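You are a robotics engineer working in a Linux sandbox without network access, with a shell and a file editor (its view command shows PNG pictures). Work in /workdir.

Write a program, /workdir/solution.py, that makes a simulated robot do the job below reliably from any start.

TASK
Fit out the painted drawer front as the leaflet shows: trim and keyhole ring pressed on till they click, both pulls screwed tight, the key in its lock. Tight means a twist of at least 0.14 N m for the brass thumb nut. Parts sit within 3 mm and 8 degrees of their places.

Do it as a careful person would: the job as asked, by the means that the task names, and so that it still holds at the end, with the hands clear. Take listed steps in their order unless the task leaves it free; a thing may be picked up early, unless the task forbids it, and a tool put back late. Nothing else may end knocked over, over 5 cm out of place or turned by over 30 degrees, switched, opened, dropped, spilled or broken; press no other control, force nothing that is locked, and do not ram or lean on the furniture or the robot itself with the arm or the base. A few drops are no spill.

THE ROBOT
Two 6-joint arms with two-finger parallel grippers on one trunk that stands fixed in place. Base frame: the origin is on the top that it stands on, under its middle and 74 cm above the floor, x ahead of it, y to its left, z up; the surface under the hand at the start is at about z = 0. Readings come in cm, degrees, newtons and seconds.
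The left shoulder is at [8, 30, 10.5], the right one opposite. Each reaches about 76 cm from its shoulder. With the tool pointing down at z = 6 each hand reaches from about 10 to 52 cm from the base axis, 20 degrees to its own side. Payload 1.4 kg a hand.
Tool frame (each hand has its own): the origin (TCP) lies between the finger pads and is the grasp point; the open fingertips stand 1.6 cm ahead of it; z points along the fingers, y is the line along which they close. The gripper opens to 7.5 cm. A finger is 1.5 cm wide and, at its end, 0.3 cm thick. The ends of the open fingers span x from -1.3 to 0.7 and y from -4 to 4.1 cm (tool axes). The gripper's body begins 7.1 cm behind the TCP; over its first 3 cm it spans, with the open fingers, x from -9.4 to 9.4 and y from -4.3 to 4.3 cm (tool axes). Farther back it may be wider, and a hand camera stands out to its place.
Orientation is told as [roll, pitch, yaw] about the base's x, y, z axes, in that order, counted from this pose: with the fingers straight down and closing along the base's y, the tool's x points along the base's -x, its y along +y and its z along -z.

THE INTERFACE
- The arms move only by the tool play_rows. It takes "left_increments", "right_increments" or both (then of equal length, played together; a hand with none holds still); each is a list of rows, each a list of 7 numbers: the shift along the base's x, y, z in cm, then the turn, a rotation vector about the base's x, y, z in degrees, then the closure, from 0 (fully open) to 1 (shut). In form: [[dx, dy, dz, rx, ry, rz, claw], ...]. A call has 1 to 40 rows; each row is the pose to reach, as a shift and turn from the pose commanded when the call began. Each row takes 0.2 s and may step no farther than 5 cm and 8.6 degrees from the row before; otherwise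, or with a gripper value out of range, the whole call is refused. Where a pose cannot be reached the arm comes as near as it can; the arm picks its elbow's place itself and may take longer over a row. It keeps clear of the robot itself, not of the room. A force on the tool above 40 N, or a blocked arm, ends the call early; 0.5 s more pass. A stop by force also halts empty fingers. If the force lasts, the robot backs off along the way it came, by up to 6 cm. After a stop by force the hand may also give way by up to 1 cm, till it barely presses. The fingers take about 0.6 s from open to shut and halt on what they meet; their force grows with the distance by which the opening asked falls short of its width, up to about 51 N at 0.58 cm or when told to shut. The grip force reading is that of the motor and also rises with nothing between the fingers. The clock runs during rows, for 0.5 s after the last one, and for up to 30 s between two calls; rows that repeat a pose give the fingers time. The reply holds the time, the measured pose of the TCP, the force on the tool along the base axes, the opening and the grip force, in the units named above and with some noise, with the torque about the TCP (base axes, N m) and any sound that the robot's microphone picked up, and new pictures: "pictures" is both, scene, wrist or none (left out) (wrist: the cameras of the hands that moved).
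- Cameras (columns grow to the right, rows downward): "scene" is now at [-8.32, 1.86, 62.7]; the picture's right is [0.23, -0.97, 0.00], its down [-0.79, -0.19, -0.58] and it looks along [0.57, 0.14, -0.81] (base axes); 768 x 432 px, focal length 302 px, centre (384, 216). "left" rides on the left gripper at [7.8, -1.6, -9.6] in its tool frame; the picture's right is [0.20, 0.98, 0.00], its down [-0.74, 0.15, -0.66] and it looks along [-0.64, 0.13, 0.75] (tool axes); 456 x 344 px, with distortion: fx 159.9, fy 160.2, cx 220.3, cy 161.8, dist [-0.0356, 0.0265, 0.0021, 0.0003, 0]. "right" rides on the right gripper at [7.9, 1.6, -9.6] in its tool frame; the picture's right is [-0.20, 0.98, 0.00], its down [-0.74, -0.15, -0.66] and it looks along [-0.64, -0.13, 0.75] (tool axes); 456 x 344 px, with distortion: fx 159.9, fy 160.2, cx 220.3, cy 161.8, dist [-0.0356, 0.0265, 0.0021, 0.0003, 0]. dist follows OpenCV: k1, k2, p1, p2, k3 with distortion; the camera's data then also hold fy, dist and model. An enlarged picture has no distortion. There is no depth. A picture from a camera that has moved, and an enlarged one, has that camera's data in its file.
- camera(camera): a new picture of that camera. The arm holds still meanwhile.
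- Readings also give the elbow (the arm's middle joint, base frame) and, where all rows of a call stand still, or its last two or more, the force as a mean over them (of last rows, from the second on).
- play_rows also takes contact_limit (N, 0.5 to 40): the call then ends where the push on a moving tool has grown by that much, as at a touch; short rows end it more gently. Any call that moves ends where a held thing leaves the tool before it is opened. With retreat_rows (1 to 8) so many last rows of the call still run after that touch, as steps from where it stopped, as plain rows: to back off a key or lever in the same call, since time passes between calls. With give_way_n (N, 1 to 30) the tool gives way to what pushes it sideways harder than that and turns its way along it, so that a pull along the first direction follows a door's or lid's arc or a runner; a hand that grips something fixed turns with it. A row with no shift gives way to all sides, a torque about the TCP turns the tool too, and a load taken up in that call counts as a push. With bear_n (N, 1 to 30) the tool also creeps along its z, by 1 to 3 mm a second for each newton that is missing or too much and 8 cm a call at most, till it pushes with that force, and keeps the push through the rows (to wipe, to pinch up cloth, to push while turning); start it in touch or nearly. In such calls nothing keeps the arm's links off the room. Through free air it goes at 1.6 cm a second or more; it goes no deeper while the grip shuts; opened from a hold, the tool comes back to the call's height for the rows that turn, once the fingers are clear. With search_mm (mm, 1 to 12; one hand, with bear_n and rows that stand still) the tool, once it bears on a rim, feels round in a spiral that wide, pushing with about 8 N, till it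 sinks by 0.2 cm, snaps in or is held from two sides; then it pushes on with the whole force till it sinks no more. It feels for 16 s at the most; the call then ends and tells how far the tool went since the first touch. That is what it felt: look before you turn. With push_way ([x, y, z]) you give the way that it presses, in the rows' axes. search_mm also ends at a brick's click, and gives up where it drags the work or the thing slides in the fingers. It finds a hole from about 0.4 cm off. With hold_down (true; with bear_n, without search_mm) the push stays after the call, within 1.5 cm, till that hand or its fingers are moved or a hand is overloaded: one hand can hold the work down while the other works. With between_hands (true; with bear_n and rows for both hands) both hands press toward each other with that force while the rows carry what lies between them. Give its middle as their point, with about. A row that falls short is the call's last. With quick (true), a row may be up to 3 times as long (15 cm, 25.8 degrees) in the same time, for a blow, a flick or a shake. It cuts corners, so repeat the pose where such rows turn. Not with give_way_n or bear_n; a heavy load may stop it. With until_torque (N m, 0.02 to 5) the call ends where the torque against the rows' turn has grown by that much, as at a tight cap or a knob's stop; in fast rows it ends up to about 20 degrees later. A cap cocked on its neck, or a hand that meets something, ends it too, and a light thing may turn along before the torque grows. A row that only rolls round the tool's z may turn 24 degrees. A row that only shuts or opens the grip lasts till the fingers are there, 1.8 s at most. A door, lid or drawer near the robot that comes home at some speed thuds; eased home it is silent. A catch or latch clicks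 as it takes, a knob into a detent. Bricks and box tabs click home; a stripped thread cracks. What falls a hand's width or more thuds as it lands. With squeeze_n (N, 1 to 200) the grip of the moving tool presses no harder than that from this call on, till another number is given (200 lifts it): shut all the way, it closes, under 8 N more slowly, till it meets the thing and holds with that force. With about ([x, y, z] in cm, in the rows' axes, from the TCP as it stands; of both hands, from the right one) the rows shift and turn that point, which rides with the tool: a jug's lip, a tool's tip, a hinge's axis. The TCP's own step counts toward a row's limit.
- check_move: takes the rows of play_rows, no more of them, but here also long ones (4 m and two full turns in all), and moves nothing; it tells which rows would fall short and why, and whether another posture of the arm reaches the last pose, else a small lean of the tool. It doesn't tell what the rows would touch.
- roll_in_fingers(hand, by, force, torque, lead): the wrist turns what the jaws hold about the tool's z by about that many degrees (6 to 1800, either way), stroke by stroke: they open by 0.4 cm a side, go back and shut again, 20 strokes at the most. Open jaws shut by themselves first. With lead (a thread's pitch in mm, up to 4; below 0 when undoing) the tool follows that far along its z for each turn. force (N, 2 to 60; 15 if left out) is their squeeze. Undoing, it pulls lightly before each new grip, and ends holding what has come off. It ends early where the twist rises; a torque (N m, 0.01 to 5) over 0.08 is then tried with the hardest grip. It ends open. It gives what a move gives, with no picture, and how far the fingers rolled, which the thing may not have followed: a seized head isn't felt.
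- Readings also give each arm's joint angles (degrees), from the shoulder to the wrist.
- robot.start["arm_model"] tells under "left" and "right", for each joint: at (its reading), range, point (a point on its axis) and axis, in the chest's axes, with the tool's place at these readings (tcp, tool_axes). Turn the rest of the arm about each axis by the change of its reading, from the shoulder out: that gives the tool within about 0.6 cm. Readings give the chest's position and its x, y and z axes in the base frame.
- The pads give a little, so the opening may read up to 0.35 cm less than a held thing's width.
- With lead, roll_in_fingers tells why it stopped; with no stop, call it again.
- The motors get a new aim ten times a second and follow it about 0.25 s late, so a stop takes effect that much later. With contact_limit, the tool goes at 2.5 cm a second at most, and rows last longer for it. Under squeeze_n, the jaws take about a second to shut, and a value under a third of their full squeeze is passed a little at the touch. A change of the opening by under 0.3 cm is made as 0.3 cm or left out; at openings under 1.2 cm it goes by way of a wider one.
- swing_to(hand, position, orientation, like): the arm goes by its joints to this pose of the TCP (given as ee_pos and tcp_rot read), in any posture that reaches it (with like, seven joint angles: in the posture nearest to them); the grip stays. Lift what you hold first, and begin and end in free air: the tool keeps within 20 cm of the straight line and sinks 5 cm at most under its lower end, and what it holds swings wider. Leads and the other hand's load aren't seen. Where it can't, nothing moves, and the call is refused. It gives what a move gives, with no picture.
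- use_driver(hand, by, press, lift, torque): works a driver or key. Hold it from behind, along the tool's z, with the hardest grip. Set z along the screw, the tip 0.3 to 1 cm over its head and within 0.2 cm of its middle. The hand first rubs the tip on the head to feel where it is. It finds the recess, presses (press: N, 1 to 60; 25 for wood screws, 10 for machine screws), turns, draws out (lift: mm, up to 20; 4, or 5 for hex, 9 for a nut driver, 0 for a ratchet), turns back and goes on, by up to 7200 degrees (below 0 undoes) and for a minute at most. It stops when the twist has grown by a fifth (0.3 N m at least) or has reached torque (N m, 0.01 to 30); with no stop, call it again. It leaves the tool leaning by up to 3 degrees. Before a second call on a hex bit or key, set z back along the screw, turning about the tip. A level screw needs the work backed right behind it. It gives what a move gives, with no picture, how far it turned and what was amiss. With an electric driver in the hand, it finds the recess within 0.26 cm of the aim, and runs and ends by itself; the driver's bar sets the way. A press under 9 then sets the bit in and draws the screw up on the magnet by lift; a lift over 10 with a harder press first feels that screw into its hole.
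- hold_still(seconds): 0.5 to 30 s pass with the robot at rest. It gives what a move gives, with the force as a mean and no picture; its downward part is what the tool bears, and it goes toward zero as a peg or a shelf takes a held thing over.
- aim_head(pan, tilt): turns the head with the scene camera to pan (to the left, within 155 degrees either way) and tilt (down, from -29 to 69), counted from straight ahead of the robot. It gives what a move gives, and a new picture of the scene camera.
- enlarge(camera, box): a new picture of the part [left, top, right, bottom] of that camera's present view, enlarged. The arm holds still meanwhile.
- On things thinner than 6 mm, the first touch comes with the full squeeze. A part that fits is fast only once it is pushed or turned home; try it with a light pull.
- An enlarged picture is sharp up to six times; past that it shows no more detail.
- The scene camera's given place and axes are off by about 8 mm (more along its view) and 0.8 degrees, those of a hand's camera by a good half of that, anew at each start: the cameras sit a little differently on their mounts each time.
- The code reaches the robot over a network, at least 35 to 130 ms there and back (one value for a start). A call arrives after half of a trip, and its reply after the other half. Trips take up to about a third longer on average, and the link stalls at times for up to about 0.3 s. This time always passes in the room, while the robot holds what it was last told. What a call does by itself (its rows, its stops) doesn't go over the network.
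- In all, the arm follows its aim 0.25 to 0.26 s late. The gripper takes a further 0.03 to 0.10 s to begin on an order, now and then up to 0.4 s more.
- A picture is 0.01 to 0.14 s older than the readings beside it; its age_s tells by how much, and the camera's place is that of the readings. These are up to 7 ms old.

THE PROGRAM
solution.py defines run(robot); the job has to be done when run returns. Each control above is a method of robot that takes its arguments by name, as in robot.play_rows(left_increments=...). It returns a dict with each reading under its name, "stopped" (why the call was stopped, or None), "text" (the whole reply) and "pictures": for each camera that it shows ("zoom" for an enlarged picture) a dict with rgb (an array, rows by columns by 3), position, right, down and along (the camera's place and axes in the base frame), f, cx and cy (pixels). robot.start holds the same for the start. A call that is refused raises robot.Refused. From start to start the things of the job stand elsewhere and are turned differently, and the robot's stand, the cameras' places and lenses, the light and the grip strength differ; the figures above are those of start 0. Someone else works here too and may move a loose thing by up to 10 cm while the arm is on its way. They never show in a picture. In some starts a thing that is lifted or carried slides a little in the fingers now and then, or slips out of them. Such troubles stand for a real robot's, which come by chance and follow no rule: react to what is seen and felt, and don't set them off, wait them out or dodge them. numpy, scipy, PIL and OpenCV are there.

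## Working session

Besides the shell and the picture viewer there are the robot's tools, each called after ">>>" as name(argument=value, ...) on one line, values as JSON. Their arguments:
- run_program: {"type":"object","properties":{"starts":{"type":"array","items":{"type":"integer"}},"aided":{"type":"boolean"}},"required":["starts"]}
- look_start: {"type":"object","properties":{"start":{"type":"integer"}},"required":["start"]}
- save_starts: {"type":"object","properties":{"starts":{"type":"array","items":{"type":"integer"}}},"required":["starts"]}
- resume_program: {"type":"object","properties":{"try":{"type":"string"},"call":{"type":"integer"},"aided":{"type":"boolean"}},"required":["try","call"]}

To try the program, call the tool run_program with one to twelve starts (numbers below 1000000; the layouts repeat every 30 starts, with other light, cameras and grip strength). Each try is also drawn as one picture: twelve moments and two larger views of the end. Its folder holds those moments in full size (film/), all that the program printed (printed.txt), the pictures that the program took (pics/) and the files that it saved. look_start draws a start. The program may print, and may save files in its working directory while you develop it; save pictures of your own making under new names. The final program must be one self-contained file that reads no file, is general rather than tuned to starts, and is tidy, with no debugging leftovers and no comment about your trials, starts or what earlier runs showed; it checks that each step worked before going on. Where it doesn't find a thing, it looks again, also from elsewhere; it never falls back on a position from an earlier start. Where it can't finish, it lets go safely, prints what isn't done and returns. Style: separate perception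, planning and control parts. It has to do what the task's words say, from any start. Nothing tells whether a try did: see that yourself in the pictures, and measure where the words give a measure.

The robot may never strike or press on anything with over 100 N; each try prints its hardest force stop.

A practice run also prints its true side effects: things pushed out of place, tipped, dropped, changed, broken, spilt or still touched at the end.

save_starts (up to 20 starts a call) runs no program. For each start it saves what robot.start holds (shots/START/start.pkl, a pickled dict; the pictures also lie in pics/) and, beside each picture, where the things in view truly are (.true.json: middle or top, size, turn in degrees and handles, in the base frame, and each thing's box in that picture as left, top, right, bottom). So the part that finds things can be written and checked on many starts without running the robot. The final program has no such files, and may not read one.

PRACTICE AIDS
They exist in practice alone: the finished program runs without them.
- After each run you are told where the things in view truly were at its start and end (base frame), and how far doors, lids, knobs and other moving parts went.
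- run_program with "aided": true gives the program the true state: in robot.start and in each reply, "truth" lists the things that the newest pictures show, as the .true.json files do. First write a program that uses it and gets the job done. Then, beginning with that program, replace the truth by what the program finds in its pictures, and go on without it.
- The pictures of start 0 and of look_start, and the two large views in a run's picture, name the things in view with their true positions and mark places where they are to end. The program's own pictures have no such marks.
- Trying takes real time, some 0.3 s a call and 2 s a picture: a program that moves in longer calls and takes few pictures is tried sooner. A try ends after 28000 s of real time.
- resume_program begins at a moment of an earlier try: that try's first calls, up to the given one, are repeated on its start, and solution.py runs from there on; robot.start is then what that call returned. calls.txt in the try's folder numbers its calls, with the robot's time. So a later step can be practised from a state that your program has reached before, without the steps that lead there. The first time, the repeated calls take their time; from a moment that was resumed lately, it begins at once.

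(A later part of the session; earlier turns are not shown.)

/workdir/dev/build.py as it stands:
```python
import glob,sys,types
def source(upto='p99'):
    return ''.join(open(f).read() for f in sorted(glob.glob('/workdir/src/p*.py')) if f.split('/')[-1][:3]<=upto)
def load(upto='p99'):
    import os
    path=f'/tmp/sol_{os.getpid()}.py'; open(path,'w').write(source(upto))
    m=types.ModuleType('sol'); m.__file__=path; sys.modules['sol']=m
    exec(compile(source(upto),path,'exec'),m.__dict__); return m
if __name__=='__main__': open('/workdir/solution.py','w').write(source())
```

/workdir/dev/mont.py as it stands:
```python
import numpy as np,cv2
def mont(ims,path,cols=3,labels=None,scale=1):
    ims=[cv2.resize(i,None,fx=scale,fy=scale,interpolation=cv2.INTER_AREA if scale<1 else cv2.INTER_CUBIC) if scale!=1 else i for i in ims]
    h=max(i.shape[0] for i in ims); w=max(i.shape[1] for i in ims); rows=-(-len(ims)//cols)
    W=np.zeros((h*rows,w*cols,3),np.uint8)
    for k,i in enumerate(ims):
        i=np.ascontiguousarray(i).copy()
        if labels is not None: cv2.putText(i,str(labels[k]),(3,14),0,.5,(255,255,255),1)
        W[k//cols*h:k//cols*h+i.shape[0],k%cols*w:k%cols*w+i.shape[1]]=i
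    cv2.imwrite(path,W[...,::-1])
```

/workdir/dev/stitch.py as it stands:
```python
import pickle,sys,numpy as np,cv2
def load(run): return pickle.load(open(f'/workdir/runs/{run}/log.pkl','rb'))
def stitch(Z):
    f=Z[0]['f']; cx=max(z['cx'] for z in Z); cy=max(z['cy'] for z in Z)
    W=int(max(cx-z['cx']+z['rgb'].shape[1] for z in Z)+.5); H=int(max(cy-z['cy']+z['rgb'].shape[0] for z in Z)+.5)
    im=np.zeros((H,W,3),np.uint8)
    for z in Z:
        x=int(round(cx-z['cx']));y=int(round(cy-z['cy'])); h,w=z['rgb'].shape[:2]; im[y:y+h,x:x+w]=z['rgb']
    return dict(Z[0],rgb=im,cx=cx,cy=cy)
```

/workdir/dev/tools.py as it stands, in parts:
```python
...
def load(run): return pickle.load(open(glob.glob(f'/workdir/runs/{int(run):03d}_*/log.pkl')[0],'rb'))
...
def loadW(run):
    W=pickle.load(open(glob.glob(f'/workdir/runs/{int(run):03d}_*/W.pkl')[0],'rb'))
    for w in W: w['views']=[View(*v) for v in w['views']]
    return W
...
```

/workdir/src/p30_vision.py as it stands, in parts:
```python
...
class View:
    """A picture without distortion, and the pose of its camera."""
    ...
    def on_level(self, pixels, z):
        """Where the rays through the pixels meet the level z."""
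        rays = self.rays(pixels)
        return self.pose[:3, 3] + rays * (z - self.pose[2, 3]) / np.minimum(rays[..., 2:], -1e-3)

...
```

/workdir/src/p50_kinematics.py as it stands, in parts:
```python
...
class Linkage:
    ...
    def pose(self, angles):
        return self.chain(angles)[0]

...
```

View /workdir/start0/pics/000_scene.png

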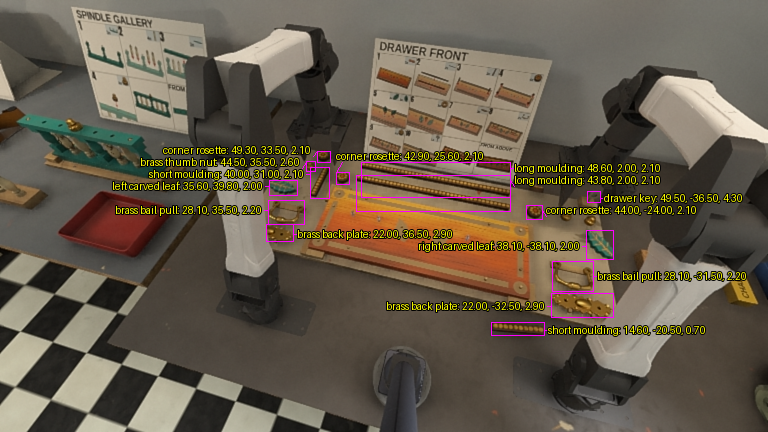

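```bash
cd /workdir; python3 - <<'E'
import json,glob,collections
D=collections.defaultdict(list)
for f in sorted(glob.glob('shots/*/pics/*.true.json')):
    j=json.load(open(f)); th=j['things'] if isinstance(j,dict) else j
    for t in th: D[t['name']].append(t)
for k,v in D.items():
    print(k,len(v),{a:b for a,b in v[0].items() if a!='box'})
E
ls runs runs/013*; sed -n 1,200p runs/013*/printed.txt | cut -c1-220
```

```text
brass back plate 120 {'name': 'brass back plate', 'centre': [22.0, 36.5, 2.9], 'size': [12.0, 3.8, 1.4], 'yaw': -90.0, 'tilt': 0, 'foot_top_z': [2.2, 3.7]}
brass bail pull 120 {'name': 'brass bail pull', 'centre': [28.1, 35.5, 2.2], 'size': [8.7, 5.9, 1.6], 'yaw': -90.0, 'tilt': 0, 'foot_top_z': [1.4, 3.0]}
drawer key 60 {'name': 'drawer key', 'centre': [49.5, -36.5, 4.3], 'size': [2.4, 0.5, 5.8], 'yaw': -90.0, 'tilt': 0, 'foot_top_z': [1.4, 7.2]}
long moulding 120 {'name': 'long moulding', 'centre': [43.8, 2.0, 2.1], 'size': [40.0, 1.6, 1.4], 'yaw': -90.0, 'tilt': 0, 'foot_top_z': [1.4, 2.8]}
short moulding 120 {'name': 'short moulding', 'centre': [40.0, 31.0, 2.1], 'size': [1.6, 10.0, 1.4], 'yaw': -90.0, 'tilt': 0, 'foot_top_z': [1.4, 2.8]}
left carved leaf 60 {'name': 'left carved leaf', 'centre': [35.6, 39.8, 2.0], 'size': [4.1, 6.7, 1.3], 'yaw': 154.0, 'tilt': 0, 'foot_top_z': [1.4, 2.7]}
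corner rosette 186 {'name': 'corner rosette', 'centre': [42.9, 25.6, 2.1], 'size': [3.4, 3.4, 1.4], 'yaw': 111.0, 'tilt': 0, 'foot_top_z': [1.4, 2.9]}
brass thumb nut 114 {'name': 'brass thumb nut', 'centre': [44.5, 35.5, 2.6], 'size': [2.2, 2.2, 2.4], 'yaw': 90.0, 'tilt': 0, 'foot_top_z': [1.4, 3.8]}
right carved leaf 60 {'name': 'right carved leaf', 'centre': [38.1, -38.1, 2.0], 'size': [4.1, 6.7, 1.3], 'yaw': -33.0, 'tilt': 0, 'foot_top_z': [1.4, 2.7]}
runs:
002_start1
003_start0
004_start0
005_start8
006_start12
007_start12
008_start12
009_start12
010_start12
011_start12
012_start12
013_start12

runs/013_start12:
W.pkl
calls.txt
film
film.png
log.pkl
pics
printed.txt
solution.py
mount [  8.494  -1.604 -10.357] 0.8183484133461132
  fix left [-0.15 -0.29 -0.16 -1.94 -0.15  1.73] match 0.95 901
mount [ 7.992  1.763 -8.5  ] 0.8590129953434811
  fix right [ 0.03 -0.25 -0.22  0.29  1.24  0.55] match 0.96 924
plan 0.14593673200087495 0.14357336701505594 seat turn 1 grasp yaw -60 lean 0 [-0.05  0.09  1.7 ] 0.06s
PICK keyhole ring
  fix left [ 0.09 -0.12 -0.17 -0.12 -0.18  0.22] match 0.89 324
  look [ 0.    0.01  0.07  0.03 -0.21 -0.02] m0.92 part [20.26 38.35 -2.13] [-0.5 -0.4  0.1] m0.89
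  look [ 0.04 -0.18 -0.03  0.09  0.04 -0.19] m0.92 part [20.29 38.33 -2.16] [-0.7 -0.6  0.3] m0.89
  look [ 0.05 -0.01  0.09  0.13 -0.17 -0.16] m0.92 part [20.3  38.31 -2.17] [-0.8 -0.7 -0.7] m0.90
  at [ 0.07 -0.05 -0.04  0.17 -0.15  0.61]
  gap 2.45 51.0 []
  held [ 0.01  0.02  0.03 -0.01 -0.09  0.06] m0.92 dH [ 0.05 -0.02 -0.04 -0.16  0.16 -0.3 ] m0.93 err [20.36 38.31 -2.18]
  gap 2.45 []
  held [ 0.08  0.08  0.09  0.06 -0.29  0.11] m0.89 dH [-0.01 -0.   -0.   -0.12  0.09  0.28] m0.93 err [20.5  38.36  0.32]
  truth []
PLACE
  fix left [-0.08  0.09 -0.3   0.44  0.04  0.17] match 0.94 1002
  held [-0.16  0.02 -0.03  0.35 -0.14 -0.24] m0.79 dH [-0.01  0.01  0.02  0.48 -0.36 -0.39] m0.95 err [-0.12  0.    2.24  0.71 -0.68 -0.53]
  held [ 0.02  0.01  0.    0.12 -0.12 -0.1 ] m0.79 dH [ 0.02 -0.01 -0.01 -0.3  -0.18  0.17] m0.97 err [ 0.19 -0.06  1.38 -0.5  -0.81  0.25]
  held [ 0.06  0.04 -0.02 -0.03  0.03  0.18] m0.80 dH [ 0.01  0.01 -0.01 -0.01 -0.09  0.22] m0.96 err [ 0.06  0.04  0.96 -0.06 -0.1   0.45]
  held [ 0.08 -0.01  0.02 -0.11 -0.09  0.1 ] m0.81 dH [ 0.01 -0.01 -0.   -0.   -0.04 -0.33] m0.97 err [ 0.11 -0.02  1.07 -0.18 -0.09 -0.17]
    [ 0.04  0.11  0.99 -0.05  0.19 -0.07] F [-2.8  2.5 -1.5] gap 2.45 ["stopped in row 2 (left hand): the force on the tool changed by as much as was asked; the commanded pose now lies on the row's line, as far along as 
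  held [-0.04 -0.05  0.   -0.02 -0.02 -0.12] m0.80 dH [-0.02 -0.    0.01  0.1   0.04 -0.36] m0.96 err [-0.02  0.06  1.01  0.03  0.21 -0.56]
  bear 4
    [-0.03 -0.08  0.69 -0.2   0.02 -0.65] F [ 0.8 -0.8  3.4] gap 2.45 []
  held [-0.01  0.1  -0.    0.18  0.07  0.08] m0.80 dH [ 0.01  0.01 -0.   -0.62 -0.34  0.22] m0.97 err [-0.02  0.04  0.68 -0.64 -0.26 -0.35]
  bear 8
    [-0.03  0.03  0.65 -0.71 -0.33 -0.35] F [ 2.2 -1.5  6.9] gap 2.45 []
  held [ 0.01  0.01  0.02  0.01 -0.01  0.  ] m0.80 dH [ 0.   -0.    0.01 -0.01 -0.15 -0.26] m0.96 err [-0.02  0.05  0.68 -0.72 -0.49 -0.61]
  bear 14
    [-0.03  0.06  0.62 -1.83 -1.37 -0.62] F [ 1.4 -1.2 11. ] gap 2.45 []
  held [ 0.01  0.    0.03  0.   -0.07  0.01] m0.78 dH [-0.   -0.01  0.02 -1.08 -1.17 -0.24] m0.96 err [-0.03  0.05  0.67 -2.9  -2.61 -0.86]
  bear 22
    [-0.08  0.05  0.1  -3.58 -3.07 -0.86] F [-0.6  0.3 16.8] gap 2.45 []
  held [ 0.01  0.01  0.06 -0.06 -0.06  0.01] m0.76 dH [  0.03  -0.05   0.39 -13.01 -13.7    0.16] m0.97 err [ -0.04   0.01   0.54 -16.54 -16.94  -0.77]
  bear 30
    [ -0.07   0.04   0.24 -17.04 -17.28  -0.65] F [-1.   0.3 25.1] gap 2.45 []
  held [ 0.03 -0.04  0.13 -0.13 -0.22 -0.09] m0.77 dH [ 0.03 -0.02  0.13  0.14 -0.25 -0.38] m0.96 err [ -0.    -0.02   0.49 -17.09 -17.67  -1.18]
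  relieve
    [  0.02  -0.1    0.67 -16.29 -16.92  -1.29] F [-1.8  1.8  6.9] gap 2.45 []
  open [-0.8  0.2  8.5] []
  look [ 0.01  0.01 -0.36  0.3   0.2  -0.01] m0.73 part [ 0.46 -0.06  0.16] [-1.1 -1.4 15. ] m0.92
  RESULT [ 0.06 -0.06  0.16 -0.94 -1.54 -0.02] []
plan 0.3781776054711072 0.2887986675558743 seat turn 0 grasp yaw -90 lean 0 [-0.    0.1   1.25] 0.02s
PICK back plate
  fix left [ 0.14 -0.27 -0.19 -0.15 -0.9  -0.12] match 0.89 282
  look [ 0.1  -0.04 -0.02 -0.02 -0.22 -0.07] m0.83 part [-7.12 34.23 -1.39] [-0.3 -0.2 -0. ] m0.80
  look [-0.    0.08  0.03  0.18 -0.04  0.24] m0.84 part [-7.11 34.2  -1.41] [-0.7 -0.4 -0.1] m0.79
  look [ 0.03  0.02  0.01  0.05 -0.04  0.01] m0.83 part [-7.11 34.2  -1.38] [-0.7 -0.3 -0.1] m0.80
  at [-0.09 -0.06 -0.12  0.11  0.08 -0.02]
  gap 3.7 50.9 []
  held [ 0.02 -0.02  0.   -0.03 -0.04 -0.07] m0.82 dH [-0.02  0.02  0.04  0.2   0.6  -0.1 ] m0.78 err [-7.11 34.19 -1.34]
  gap 3.7 []
  held [ 0.08  0.02 -0.01  0.05 -0.19  0.01] m0.78 dH [-0.01  0.05  0.03  0.1  -0.06 -0.02] m0.79 err [-7.19 34.21  0.99]
  truth [([-7.3, 34.5, 1.9], -90.0, 1), ([-7.2, -34.5, -0.5], -90.0, 0)]
PLACE
  fix left [-0.06  0.03  0.03  0.25  0.1   0.05] match 0.97 683
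  held [-0.01  0.03  0.05  0.05  0.02  0.01] m0.96 dH [ 0.01 -0.06 -0.07 -0.42  0.73  0.18] m0.83 err [ 0.2  -0.21  3.03 -0.65  0.41  0.34]
  held [-0.01  0.03 -0.03  0.11  0.07  0.07] m0.95 dH [-0.   -0.   -0.01 -0.06 -0.03 -0.01] m0.83 err [-0.13  0.04  1.87  0.27  0.12 -0.2 ]
  held [ 0.01 -0.08  0.01 -0.03 -0.07 -0.22] m0.95 dH [ 0.   -0.02  0.    0.05 -0.04 -0.02] m0.82 err [-0.14  0.02  1.87  0.18  0.21 -0.14]
  held [-0.02 -0.01 -0.01  0.    0.05  0.  ] m0.96 dH [-0.    0.02 -0.   -0.07 -0.12  0.06] m0.82 err [ 0.03 -0.09  2.03 -0.09 -0.26  0.01]
    [ 0.06 -0.18  1.72 -0.31 -0.55  0.01] F [ 1.  -1.  -0.8] gap 3.7 []
  held [0.01 0.04 0.02 0.03 0.   0.08] m0.95 dH [ 0.01  0.01  0.01  0.02  0.22 -0.03] m0.82 err [ 0.08 -0.14  1.75 -0.26 -0.32  0.06]
    [ 0.11 -0.14  1.37 -0.38 -0.52  0.15] F [ 0.3 -0.4 -1.2] gap 3.7 []
  held [-0.02 -0.01  0.01  0.01  0.04 -0.06] m0.95 dH [-0.   -0.01 -0.   -0.07 -0.07 -0.  ] m0.82 err [ 0.1  -0.16  1.37 -0.44 -0.56  0.08]
    [ 0.08 -0.14  0.94 -0.45 -0.56  0.09] F [-0.1 -0.5 -0.3] gap 3.7 []
  held [-0.   -0.    0.01 -0.01  0.01 -0.  ] m0.95 dH [ 0.   -0.01 -0.02 -0.31 -0.06 -0.13] m0.79 err [ 0.08 -0.15  0.93 -0.77 -0.61 -0.04]
    [ 0.11 -0.16  0.54 -0.88 -0.61 -0.04] F [-0.3  0.2 -0.5] gap 3.7 []
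  held [ 0.   -0.01  0.01  0.02 -0.03  0.  ] m0.94 dH [-0.01  0.01  0.02  0.35  0.16  0.1 ] m0.81 err [ 0.11 -0.17  0.56 -0.5  -0.48  0.06]
  open [-0.5 -0.1  0.3] []
  look [ 0.06  0.02  0.03  0.04 -0.06  0.15] m0.93 part [ 1.64 13.38 -0.19] [-1.2  1.8 -1.1] m0.84
  RESULT [ 0.04 -0.12 -0.19 -1.24  1.8  -1.12] [([1.6, 13.5, 0.7], -91.0, 0), ([-7.2, -34.5, -0.5], -90.0, 0)]
plan 2.157817457055231 2.066774353038115 seat turn 0 grasp yaw -90 lean 12 [-4.3   0.32  1.4 ] 0.02s
PICK bail
  fix left [ 0.15  0.01  0.08  0.19 -0.44 -0.1 ] match 0.89 323
  look [ 0.04  0.04  0.03  0.13 -0.16  0.12] m0.84 part [ 1.01 33.37 -1.54] [0. 0. 0.] m0.95
  look [-0.02  0.03  0.01  0.06  0.    0.04] m0.84 part [ 1.   33.37 -1.54] [0.1 0.  0. ] m0.94
  look [ 0.03  0.03  0.01  0.02 -0.09  0.1 ] m0.83 part [ 0.97 33.39 -1.5 ] [0.1 0.1 0.1] m0.91
  at [ 0.08 -0.01 -0.03 -0.09 -0.19 -0.07]
  gap 1.48 50.8 []
  held [-0.01 -0.03  0.   -0.05  0.01 -0.06] m0.79 dH [ 0.06 -0.04 -0.01 -0.02 -0.09 -0.06] m0.91 err [ 1.01 33.32 -1.52]
  gap 1.48 []
  held [ 0.11  0.08 -0.02  0.18 -0.22  0.  ] m0.80 dH [ 0.01  0.02 -0.    0.01 -0.13  0.01] m0.94 err [ 0.99 33.18  0.55]
  truth [([-1.1, 33.3, 0.9], -90.0, 0), ([-1.1, -33.5, -1.2], -90.0, 0)]
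PLACE
  fix left [-0.08  0.08  0.05  0.44  0.03  0.02] match 0.93 811
  held [-0.02 -0.05  0.02  0.09 -0.11 -0.16] m0.84 dH [-0.   -0.01  0.01  0.01 -0.42 -0.02] m0.90 err [ 0.2  -0.26  2.92  0.04 -1.02 -0.4 ]
  held [-0.04  0.    0.02  0.1  -0.07 -0.  ] m0.82 dH [ 0.   -0.01 -0.01 -0.09 -0.1  -0.03] m0.89 err [ 0.01  0.09  1.6   0.43 -0.03  0.06]
  held [-0.01 -0.   -0.    0.02  0.02 -0.  ] m0.83 dH [ 0.    0.   -0.    0.01  0.02 -0.03] m0.88 err [ 0.06  0.08  1.58 -0.05  0.12  0.2 ]
  held [ 0.04  0.04 -0.01  0.02 -0.03  0.07] m0.83 dH [ 0.02  0.02 -0.01 -0.04 -0.02  0.02] m0.89 err [ 0.06  0.07  1.62 -0.08 -0.02  0.22]
    [ 0.15  0.05  1.36 -0.29 -0.21  0.26] F [ 0.8  0.1 -0.5] gap 1.48 []
  held [ 0.01 -0.01  0.   -0.   -0.02 -0.02] m0.80 dH [-0.02 -0.02  0.01  0.05  0.01 -0.  ] m0.88 err [ 0.14  0.03  1.38 -0.25 -0.21  0.24]
    [ 0.03  0.03  0.94 -0.27 -0.2   0.15] F [-0.1 -0.9 -0.2] gap 1.48 []
  held [ 0.02  0.04 -0.    0.02 -0.01  0.09] m0.77 dH [-0.    0.01  0.01 -0.07  0.08 -0.07] m0.87 err [ 0.05  0.08  0.94 -0.32 -0.13  0.16]
    [ 0.08  0.06  0.38 -0.34  0.07  0.22] F [0.6 0.1 0.2] gap 1.48 []
  held [-0.01  0.    0.01  0.04 -0.03 -0.06] m0.76 dH [-0.01 -0.    0.01  0.04  0.1   0.02] m0.81 err [ 0.07  0.05  0.4  -0.25  0.15  0.18]
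    [ 0.07  0.03  0.15 -0.27  0.05  0.1 ] F [-0.1  0.7  1.7] gap 1.48 []
  held [-0.    0.01  0.01 -0.03  0.01  0.07] m0.76 dH [-0.    0.01  0.01  0.18 -0.15  0.06] m0.80 err [ 0.06  0.05  0.18 -0.11 -0.09  0.23]
  open [-0.1 -0.3  0.3] []
  look [-0.03 -0.01 -0.02  0.09 -0.02 -0.01] m0.77 part [ 1.68 13.53  0.51] [ 0.  -0.5  0.2] m0.80
  RESULT [ 0.08  0.03  0.16  0.02 -0.52  0.22] [([-0.4, 13.5, 0.8], -90.0, 0), ([-1.1, -33.5, -1.2], -90.0, 0)]
plan 0.46231495702591385 0.25388942267289444 seat turn 0 grasp yaw 90 lean 0 [-0.   -0.1   5.57] 0.02s
PICK key
  fix right [-0.14  0.24  0.02 -0.02 -0.29  0.2 ] match 0.87 601
  look [ 0.05  0.   -0.1  -0.06  0.16 -0.08] m0.79 part [ 20.28 -38.49  -2.01] [ 0.   0.2 -0.3] m0.58
  look [0.01 0.24 0.01 0.02 0.03 0.33] m0.83 part [ 20.21 -38.5   -1.96] [0.1 0.8 0.3] m0.55
  look [ 0.02  0.04  0.01  0.03 -0.03  0.04] m0.83 part [ 20.19 -38.53  -1.94] [-0.1  0.8  1.2] m0.69
  at [ 0.09  0.04  0.11  0.02 -0.26 -0.95]
  gap 0.42 51.1 []
  held [ 0.01  0.   -0.01  0.02 -0.02 -0.  ] m0.84 dH [-0.   -0.08 -0.01 -1.02  0.89  0.4 ] m0.46 err [ 20.2  -38.6   -1.96]
  gap 0.42 []
  held [ 0.18  0.11 -0.06  0.01 -0.21  0.15] m0.81 dH [ 0.04  0.13  0.01  1.68 -0.56  0.03] m0.81 err [ 20.41 -38.58   1.84]
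  truth [([20.5, -38.6, 4.8], -90.0, 1)]
PLACE
  fix right [-0.12 -0.16 -0.23 -1.13 -0.19 -0.01] match 0.95 798
  held [ 0.06  0.03  0.03  0.16 -0.1  -0.13] m0.91 dH [ 0.01  0.01 -0.01  0.04  0.   -0.38] m0.52 err [ 0.21  0.11  3.49  1.03 -0.95 -0.98]
  held [ 0.01 -0.08 -0.02 -0.22 -0.08 -0.02] m0.92 dH [ 0.   -0.02  0.01 -0.   -0.19  0.09] m0.44 err [-0.04 -0.14  2.27 -0.31 -0.14  0.1 ]
  held [-0.02  0.    0.   -0.04  0.01  0.02] m0.91 dH [-0.01  0.01  0.01 -0.05  0.07  0.04] m0.33 err [-0.05 -0.15  2.04 -0.6   0.05  0.16]
  held [-0.09  0.03 -0.02 -0.11  0.04  0.16] m0.91 dH [-0.01  0.   -0.    0.09 -0.09 -0.05] m0.44 err [ 0.01 -0.05  1.98 -0.31 -0.01  0.07]
    [-0.08 -0.04  1.42 -0.47  0.01  0.17] F [0.4 0.3 0.9] gap 0.42 []
  held [ 0.05 -0.01 -0.02 -0.02 -0.04 -0.06] m0.91 dH [ 0.03 -0.01 -0.02 -0.24  0.06  0.05] m0.41 err [-0.   -0.06  1.39 -0.73  0.03  0.16]
    [ 0.   -0.07  0.83 -0.79  0.04  0.16] F [0.8 1.  0.2] gap 0.42 []
  held [-0.   -0.    0.02  0.    0.02 -0.  ] m0.90 dH [ 0.07  0.25  0.1   1.93 -0.62  0.32] m0.43 err [ 0.06  0.18  0.95  1.14 -0.56  0.47]
    [ 0.04  0.18  0.32  1.08 -0.44  0.47] F [-0.4  1.2  0.1] gap 0.42 []
  held [ 0.01 -0.01 -0.02 -0.05 -0.01  0.  ] m0.89 dH [-0.02 -0.06 -0.07  0.8  -0.13 -0.05] m0.26 err [ 0.03  0.11  0.23  1.83 -0.59  0.42]
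    [ 0.09  0.05  0.13  1.84 -0.59  0.32] F [0.5 1.  1. ] gap 0.42 ["stopped in row 3 (right hand): the force on the tool changed by as much as was asked; the commanded pose now lies on the row's line, as far along as th
  held [-0.05  0.04  0.01  0.02  0.01  0.08] m0.87 dH [-0.03 -0.14 -0.01 -1.97  0.28 -0.01] m0.27 err [ 0.01 -0.05  0.13 -0.11 -0.29  0.39]
    [-0.03 -0.04  0.13 -0.11 -0.29  0.39] F [-0.2  0.1  0.8] gap 0.42 ["stopped in row 2 (right hand): the force on the tool changed by as much as was asked; the commanded pose now lies on the row's line, as far along as
  held [ 0.01 -0.01  0.   -0.01  0.    0.  ] m0.88 dH [ 0.01  0.    0.01  0.3   0.09 -0.1 ] m0.27 err [-0.02 -0.05  0.14  0.18 -0.2   0.29]
    [-0.03 -0.04  0.13  0.29 -0.2   0.28] F [-0.5 -0.1  0.3] gap 0.42 ["stopped in row 3 (right hand): the force on the tool changed by as much as was asked; the commanded pose now lies on the row's line, as far along as
  held [-0.   -0.01  0.01 -0.01 -0.    0.  ] m0.88 dH [-0.01  0.01 -0.    0.09  0.26 -0.37] m0.23 err [-0.04 -0.04  0.14  0.37  0.05 -0.08]
  open [-0.5 -0.1 -0.2] []
  look [-0.    0.06  0.   -0.03 -0.24 -0.01] m0.80 part [ 0.42  0.1  -0.98] [-0.2  0.3 -0.7] m0.54
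  RESULT [ 0.02  0.1   0.02 -0.15  0.34 -0.69] [([0.4, 0.1, 1.7], -91.0, 2)]
plan 0.33460405587936215 0.007134770367487062 seat turn 21 grasp yaw 0 lean 0 [-0.1   0.    1.65] 0.06s
PICK thumb nut
  fix left [ 0.01  0.08  0.09 -0.2  -0.23  0.11] match 0.99 131
  look [-0.02 -0.02 -0.02 -0.29  0.02 -0.13] m0.96 part [15.16 38.92 -1.87] [-0.1  0.   0.1] m0.66
  look [-0.03  0.13  0.04 -0.04 -0.05  0.06] m0.95 part [15.15 38.91 -1.86] [-0.1 -0.1 -0. ] m0.63
  look [ 0.07 -0.08  0.04  0.03 -0.13 -0.23] m0.95 part [15.1  38.93 -1.81] [-0.  -0.   1.5] m0.59
  at [-0.03 -0.06 -0.19 -0.05 -0.05 -1.48]
  gap 2.1 51.3 []
  held [-0.01  0.04 -0.    0.01  0.01  0.1 ] m0.95 dH [ 0.11 -0.1  -0.    0.28 -1.43  0.07] m0.69 err [15.2  38.87 -1.82]
  gap 2.1 []
  held [-0.02  0.07  0.01 -0.08 -0.02  0.09] m0.96 dH [ 0.02  0.01  0.03  0.71 -1.01  0.08] m0.64 err [15.13 38.85  0.22]
  truth [([1.8, 47.4, -2.4], -166.0, 120), ([15.3, 38.9, 1.2], 90.0, 1)]
  fix left [-0.06  0.09 -0.    0.14  0.22  0.11] match 0.90 1157
  held [-0.03  0.01  0.06  0.01 -0.06 -0.06] m0.78 dH [-0.01  0.01 -0.   -0.23 -0.1  -0.02] m0.76 err [-0.03 -0.04  2.33 -0.33 -0.78 -0.23]
  held [-0.   -0.04  0.01 -0.02 -0.02 -0.03] m0.78 dH [ 0.04 -0.03 -0.05  0.1  -0.12  0.06] m0.76 err [ 0.03 -0.07  1.1   0.14 -0.05 -0.17]
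  held [-0.06  0.01 -0.01  0.14  0.16 -0.  ] m0.79 dH [-0.11  0.11  0.05  0.62  0.32 -0.01] m0.75 err [-0.27  0.26  1.03  0.98  0.76 -0.07]
  held [-0.03  0.01  0.01  0.02  0.05 -0.01] m0.77 dH [ 0.04 -0.05 -0.08 -0.4  -0.77  0.29] m0.73 err [-0.03  0.03  0.87 -0.22 -0.41  0.31]
    [-0.07 -0.03  0.91 -0.22 -0.41  0.31] F [1.2 0.3 2.1] gap 2.05 ["stopped in row 3 (left hand): the force on the tool changed by as much as was asked; the commanded pose now lies on the row's line, as far along as the
  held [ 0.02  0.04 -0.02  0.02  0.01  0.  ] m0.77 dH [ 0.03  0.02 -0.01  0.16 -0.35  0.06] m0.75 err [-0.02  0.03  0.88 -0.03 -0.76  0.37]
    [ 0.    0.08  0.83 -0.04 -0.9   0.37] F [ 1.  -1.3  6.2] gap 2.05 []
  held [-0.01 -0.02  0.02 -0.06 -0.01 -0.  ] m0.78 dH [ 0.01 -0.02 -0.01  0.76  0.01  0.25] m0.73 err [ 0.01  0.03  0.84  0.66 -0.91  0.61]
NUT CALL 263
t: 233.9
left_ee_pos: [31.0, 18.94, 7.19]
left_tcp_rot: [-0.5, 2.9, -46.4]
left_contact_force: [0.4, 0.1, -0.6]
left_mean force: [0.41, -0.26, 0.28]
left_moment: [0.01, -0.01, 0.04]
left_finger_gap: 7.5
left_grasp_force: 0.1
left_joint angles: [27.2, 13.0, 0.0, 102.7, 67.1, 90.5, -19.2]
left_elbow: [13.11, 26.4, 36.2]
right_ee_pos: [25.38, -49.24, 20.65]
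right_tcp_rot: [0.4, -24.2, -44.7]
right_contact_force: [-0.2, 0.0, -0.2]
right_mean force: [0.02, 0.13, 0.04]
right_moment: [0.01, -0.01, -0.02]
right_finger_gap: 1.43
right_grasp_force: 0.1
right_joint angles: [-45.1, -9.8, 0.0, 95.4, 70.2, 89.4, -0.4]
right_elbow: [4.32, -28.2, 36.5]
chest position: [0.02, -0.0, 10.51]
chest axes: [[1.0, 0.0, 0.0], [0.0, 1.0, 0.0], [0.0, 0.0, 1.0]]
head pan, tilt: [4.2, 58.3]
fingers rolled: 360.0
strokes: 3
  held [ 0.06  0.02  0.   -0.03 -0.12  0.12] m0.75 dH [-0.05  0.2  -0.02 -0.44 -1.16  0.02] m0.72 err [-0.1   0.09  0.94 -0.38 -2.6   2.96]
[([1.8, 47.4, -2.4], -166.0, 120), ([1.7, 16.7, 2.8], 29.0, 0)]
```

```bash
cd /workdir; cat > dev/t.py <<'E'
from tools import *
W=loadW(13)
for i,w in enumerate(W): print(i,w['tag'],w['kind'],w['pose'][:3,3].round(2),[ (v.rgb.shape[:2],round(v.focal)) for v in w['views']])
ims=[cv2.resize(W[i]['views'][1].rgb,None,fx=1.5,fy=1.5,interpolation=cv2.INTER_CUBIC) for i in (0,4,8,15)]
mont(ims,'/workdir/pics/w.png',2)
E
cd dev; python3 t.py | head -80
```

```text
0 part keyhole ring [20.26 38.35 -2.13] [((347, 456), 161), ((347, 456), 861)]
1 part keyhole ring [20.29 38.33 -2.16] [((347, 456), 161), ((347, 456), 823)]
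2 part keyhole ring [20.3  38.31 -2.17] [((347, 456), 161), ((347, 456), 778)]
3 held keyhole ring [20.36 38.31 -2.18] [((347, 456), 161), ((347, 456), 779)]
4 held keyhole ring [20.5  38.36  0.32] [((347, 456), 161), ((347, 456), 788)]
5 held keyhole ring [0.28 0.   2.24] [((347, 456), 161), ((347, 456), 676)]
6 held keyhole ring [ 0.59 -0.06  1.38] [((347, 456), 161), ((347, 456), 695)]
7 held keyhole ring [0.46 0.04 0.96] [((347, 456), 161), ((347, 456), 736)]
8 held keyhole ring [ 0.51 -0.02  1.07] [((347, 456), 161), ((347, 456), 723)]
9 held keyhole ring [0.38 0.06 1.01] [((347, 456), 161), ((347, 456), 736)]
10 held keyhole ring [0.38 0.04 0.68] [((347, 456), 161), ((347, 456), 745)]
11 held keyhole ring [0.38 0.05 0.68] [((347, 456), 161), ((347, 456), 754)]
12 held keyhole ring [0.37 0.05 0.67] [((347, 456), 161), ((347, 456), 754)]
13 held keyhole ring [0.36 0.01 0.54] [((347, 456), 161), ((347, 456), 771)]
14 held keyhole ring [ 0.4  -0.02  0.49] [((347, 456), 161), ((347, 456), 747)]
15 part keyhole ring [ 0.46 -0.06  0.16] [((347, 456), 161), ((347, 456), 831)]
16 part back plate [-7.12 34.23 -1.39] [((347, 456), 161), ((347, 456), 430)]
17 part back plate [-7.11 34.2  -1.41] [((347, 456), 161), ((347, 456), 411)]
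18 part back plate [-7.11 34.2  -1.38] [((347, 456), 161), ((347, 456), 389)]
19 held back plate [-7.11 34.19 -1.34] [((347, 456), 161), ((347, 456), 387)]
20 held back plate [-7.19 34.21  0.99] [((347, 456), 161), ((347, 456), 387)]
21 held back plate [ 1.8  13.29  3.03] [((347, 456), 161), ((347, 456), 356)]
22 held back plate [ 1.47 13.54  1.87] [((347, 456), 161), ((347, 456), 374)]
23 held back plate [ 1.46 13.52  1.87] [((347, 456), 161), ((347, 456), 379)]
24 held back plate [ 1.63 13.41  2.03] [((347, 456), 161), ((347, 456), 369)]
25 held back plate [ 1.68 13.36  1.75] [((347, 456), 161), ((347, 456), 367)]
26 held back plate [ 1.7  13.34  1.37] [((347, 456), 161), ((347, 456), 371)]
27 held back plate [ 1.68 13.35  0.93] [((347, 456), 161), ((347, 456), 374)]
28 held back plate [ 1.71 13.33  0.56] [((347, 456), 161), ((347, 456), 374)]
29 part back plate [ 1.64 13.38 -0.19] [((347, 456), 161), ((347, 456), 430)]
30 part bail [ 1.01 33.37 -1.54] [((347, 456), 161), ((347, 456), 503)]
31 part bail [ 1.   33.37 -1.54] [((347, 456), 161), ((347, 456), 503)]
32 part bail [ 0.97 33.39 -1.5 ] [((347, 456), 161), ((347, 456), 493)]
33 held bail [ 1.01 33.32 -1.52] [((347, 456), 161), ((347, 456), 490)]
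34 held bail [ 0.99 33.18  0.55] [((347, 456), 161), ((347, 456), 493)]
35 held bail [ 1.8  13.24  3.27] [((347, 456), 161), ((347, 456), 409)]
36 held bail [ 1.61 13.59  1.95] [((347, 456), 161), ((347, 456), 450)]
37 held bail [ 1.66 13.58  1.93] [((347, 456), 161), ((347, 456), 447)]
38 held bail [ 1.66 13.57  1.97] [((347, 456), 161), ((347, 456), 444)]
39 held bail [ 1.74 13.53  1.73] [((347, 456), 161), ((347, 456), 450)]
40 held bail [ 1.65 13.58  1.29] [((347, 456), 161), ((347, 456), 462)]
41 held bail [ 1.67 13.55  0.75] [((347, 456), 161), ((347, 456), 477)]
42 held bail [ 1.66 13.55  0.53] [((347, 456), 161), ((347, 456), 483)]
43 part bail [ 1.68 13.53  0.51] [((347, 456), 161), ((347, 456), 500)]
44 part key [ 20.28 -38.49  -2.01] [((347, 456), 161), ((347, 456), 761)]
45 part key [ 20.21 -38.5   -1.96] [((347, 456), 161), ((347, 456), 682)]
46 part key [ 20.19 -38.53  -1.94] [((347, 456), 161), ((347, 456), 657)]
47 held key [ 20.2  -38.6   -1.96] [((347, 456), 161), ((347, 456), 657)]
48 held key [ 20.41 -38.58   1.84] [((347, 456), 161), ((347, 456), 652)]
49 held key [0.61 0.11 2.49] [((347, 456), 161), ((347, 456), 564)]
50 held key [ 0.36 -0.14  1.27] [((347, 456), 161), ((347, 456), 602)]
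51 held key [ 0.35 -0.15  1.04] [((347, 456), 161), ((347, 456), 612)]
52 held key [ 0.41 -0.05  0.98] [((347, 456), 161), ((347, 456), 602)]
53 held key [ 0.4  -0.06  0.39] [((347, 456), 161), ((347, 456), 623)]
54 held key [ 0.46  0.18 -0.05] [((347, 456), 161), ((347, 456), 634)]
55 held key [ 0.43  0.11 -0.77] [((347, 456), 161), ((347, 456), 640)]
56 held key [ 0.41 -0.05 -0.87] [((347, 456), 161), ((347, 456), 664)]
57 held key [ 0.38 -0.05 -0.86] [((347, 456), 161), ((347, 456), 657)]
58 held key [ 0.36 -0.04 -0.86] [((347, 456), 161), ((347, 456), 657)]
59 part key [ 0.42  0.1  -0.98] [((347, 456), 161), ((347, 456), 794)]
60 part thumb nut [15.16 38.92 -1.87] [((347, 456), 161), ((347, 456), 905)]
61 part thumb nut [15.15 38.91 -1.86] [((347, 456), 161), ((347, 456), 844)]
62 part thumb nut [15.1  38.93 -1.81] [((347, 456), 161), ((347, 456), 798)]
63 held thumb nut [15.2  38.87 -1.82] [((347, 456), 161), ((347, 456), 797)]
64 held thumb nut [15.13 38.85  0.22] [((347, 456), 161), ((347, 456), 806)]
65 held thumb nut [ 1.57 16.66  3.27] [((347, 456), 161), ((347, 456), 689)]
66 held thumb nut [ 1.63 16.63  2.04] [((347, 456), 161), ((347, 456), 747)]
67 held thumb nut [ 1.33 16.96  1.97] [((347, 456), 161), ((347, 456), 778)]
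68 held thumb nut [ 1.57 16.73  1.81] [((347, 456), 161), ((347, 456), 755)]
69 held thumb nut [ 1.58 16.73  1.82] [((347, 456), 161), ((347, 456), 763)]
70 held thumb nut [ 1.61 16.73  1.78] [((347, 456), 161), ((347, 456), 763)]
71 held thumb nut [ 1.5  16.79  1.88] [((347, 456), 161), ((347, 456), 755)]
```

View /workdir/pics/w.png

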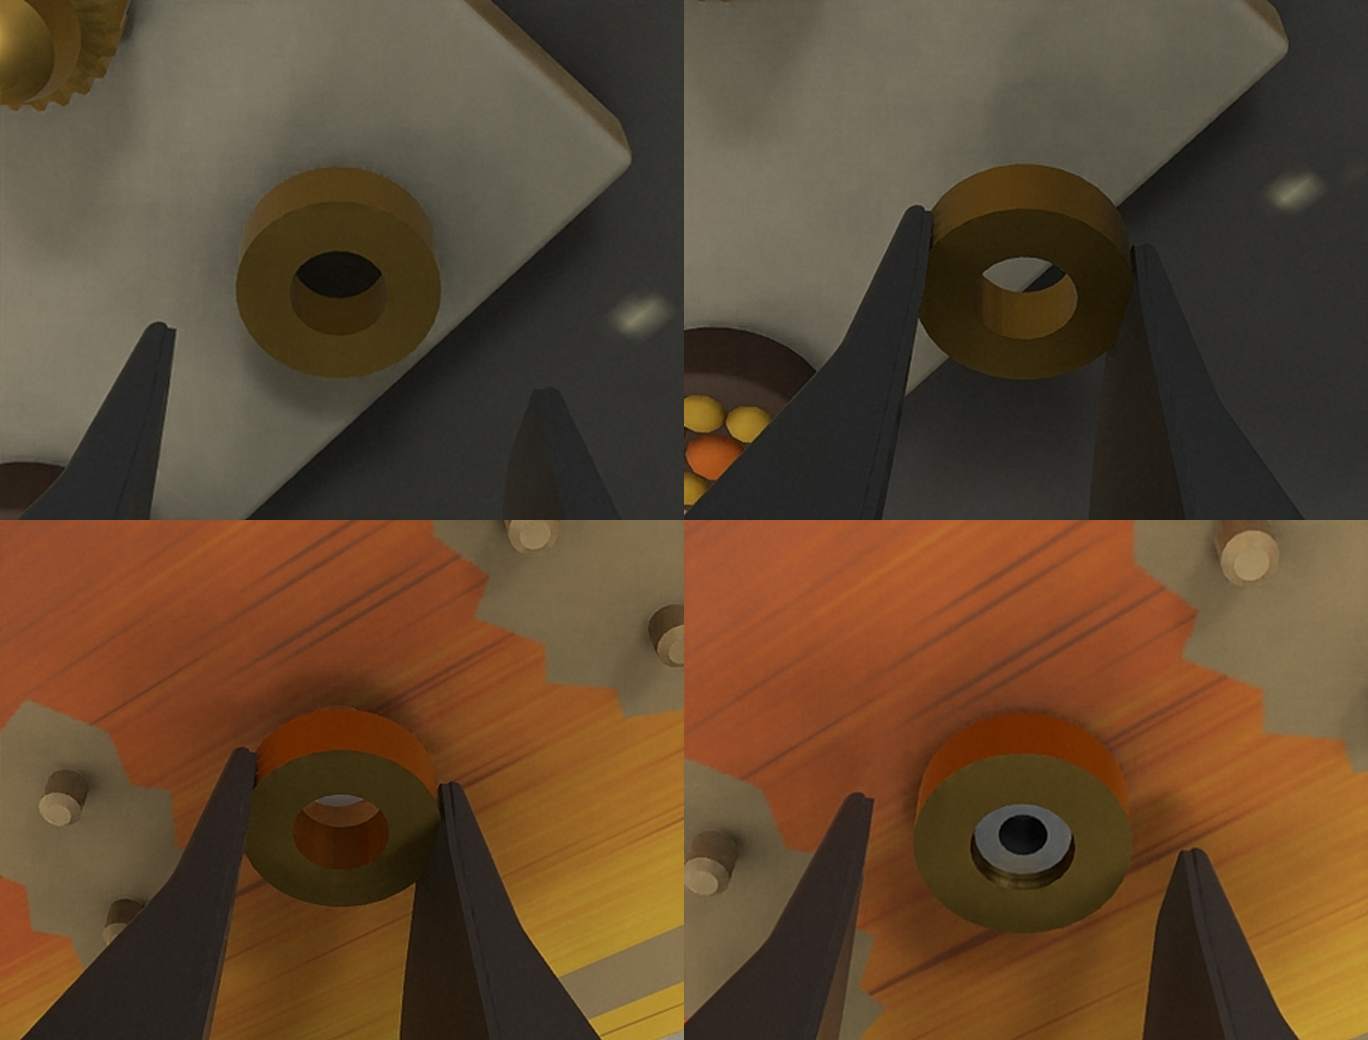

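```bash
cd /workdir; cat > dev/t.py <<'E'
from tools import *
import json
seen={}
for r in (7,12,13):
    L=load(r)
    for n,k,o in L[:60] if r!=7 else L:
        th=o.get('truth',[]); th=th['things'] if isinstance(th,dict) else th
        for t in th:
            c=np.array(t['centre'])-[29.2,2,3.4]; seen[(t['name'],tuple(c.round(1)))]=(t['yaw'],t['tilt'],t['foot_top_z'],r)
for k in sorted(seen): print(k[0],np.array(k[1]),seen[k])
V={k:View(*v) for k,v in pickle.load(open('/workdir/pics/V7.pkl','rb')).items()}
for k,v in V.items(): print(k,v.pose[:3,3].round(0),v.on_level(v.size/2,-2).round(0),round(v.focal),end=' | ')
E
cd dev; python3 t.py | head -80
```

```text
brass back plate [ -7.2 -34.5  -0.5] (-90.0, 0, [2.2, 3.7], 13)
brass back plate [-7.2 34.5 -0.5] (-90.0, 0, [2.2, 3.7], 13)
brass bail pull [ -1.1 -33.5  -1.2] (-90.0, 0, [1.4, 3.0], 13)
brass bail pull [-1.1 33.5 -1.2] (-90.0, 0, [1.4, 3.0], 13)
brass thumb nut [ 1.8 47.4 -2.4] (-166.0, 120, [-0.7, 2.6], 13)
brass thumb nut [15.3 39.  -0.8] (90.0, 0, [1.4, 3.8], 13)
corner rosette [ 14.9 -27.7  -1.3] (102.0, 0, [1.4, 2.9], 13)
corner rosette [19.3 25.  -1.3] (-90.0, 0, [1.4, 2.9], 13)
corner rosette [ 20.1 -31.5  -1.3] (-90.0, 0, [1.4, 2.9], 7)
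corner rosette [20.1 31.5 -1.3] (-90.0, 0, [1.4, 2.9], 13)
drawer key [ 20.3 -38.5   0.9] (-90.0, 0, [1.4, 7.2], 13)
left carved leaf [ 8.1 38.5 -1.4] (-90.0, 0, [1.4, 2.7], 13)
long moulding [7.  0.  1.2] (-90.0, 1, [3.7, 5.4], 12)
long moulding [7.1 0.  0.7] (-90.0, 0, [3.4, 4.8], 12)
long moulding [7.1 0.  0.8] (-90.0, 0, [3.5, 4.9], 12)
long moulding [7.1 0.  1.4] (-90.0, 2, [4.0, 5.6], 12)
long moulding [ 7.2 -0.1  2.8] (-90.0, 2, [5.3, 7.0], 12)
long moulding [7.2 0.3 4.6] (-90.0, 1, [7.3, 8.7], 12)
long moulding [14.6  0.  -1.3] (-90.0, 0, [1.4, 2.8], 13)
long moulding [14.6  0.1  0.8] (-90.0, 0, [3.5, 4.9], 12)
long moulding [14.7  0.   6. ] (-90.0, 9, [6.7, 12.0], 12)
long moulding [19.4  0.  -1.3] (-90.0, 0, [1.4, 2.8], 13)
right carved leaf [  8.1 -38.5  -1.4] (-90.0, 0, [1.4, 2.7], 13)
short moulding [-12.2 -29.4  -2.7] (177.0, 0, [0.0, 1.4], 13)
short moulding [10.8 29.  -1.3] (-90.0, 0, [1.4, 2.8], 13)
0 [-39.  -2.  59.] [ 2. -0. -2.] 2131 | 3 [-10.  32.  16.] [ 7. 37. -2.] 161 | 4 [-10.  32.  16.] [-1. 33. -2.] 615 | 5 [-10.  32.  16.] [ 9. 39. -2.] 956 | 8 [-5. 32. 16.] [13. 37. -2.] 161 | 9 [-5. 32. 16.] [-1. 33. -2.] 495 | 10 [-5. 32. 16.] [ 8. 39. -2.] 852 | 11 [-5. 32. 16.] [12. 28. -2.] 643 | 14 [ 5. 34. 15.] [22. 39. -2.] 161 | 15 [ 5. 34. 15.] [ 7. 39. -2.] 554 | 16 [ 5. 34. 15.] [16. 39. -2.] 953 | 17 [ 5. 34. 15.] [20. 38. -2.] 956 | 18 [ 5. 34. 15.] [20. 24. -2.] 941 | 19 [ 5. 34. 15.] [11. 28. -2.] 420 | 22 [13. 39. 15.] [21. 24. -2.] 161 | 23 [13. 39. 15.] [20. 39. -2.] 933 | 24 [13. 39. 15.] [10. 29. -2.] 503 | 27 [-6. 36. 14.] [ 2. 21. -2.] 161 | 28 [-6. 36. 14.] [-1. 34. -2.] 479 | 31 [-2. 29. 17.] [-6. 46. -2.] 161 | 32 [-2. 29. 17.] [-7. 34. -2.] 404 | 33 [-2. 29. 17.] [ 1. 33. -2.] 467 | 36 [-5.  4. 15.] [11.  8. -2.] 161 | 37 [-5.  4. 15.]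 [ 2. -2. -2.] 942 | 38 [-5.  4. 15.] [ 2.  4. -2.] 653 | 39 [-5.  4. 15.] [ 3. 11. -2.] 947 | 42 [-11.  16.  15.] [ 5. 20. -2.] 161 | 43 [-11.  16.  15.] [-7. 22. -2.] 944 | 44 [-11.  16.  15.] [-1. 23. -2.] 948 | 47 [-8. 20. 23.] [16. 26. -2.] 161 | 50 [  4. -36.  14.] [ 35. -39.  -2.] 161 | 51 [  4. -36.  14.] [ 22. -38.  -2.] 952 | 54 [ 17. -27.  18.] [ 18. -45.  -2.] 161 | 55 [ 17. -27.  18.] [ 21. -39.  -2.] 940 | 56 [ 17. -27.  18.] [  8. -38.  -2.] 919 | 59 [  6. -36.  15.] [ 22. -38.  -2.] 161 | 60 [  6. -36.  15.] [ 21. -38.  -2.] 958 | 61 [  6. -36.  15.] [  8. -38.  -2.] 604 | 64 [-10.  12.  21.] [11. 18. -2.] 161 | 67 [ -3. -22.  19.] [-0. -2. -2.] 161 | 70 [-4. 22. 20.] [ 3.  0. -2.] 161 | 
```

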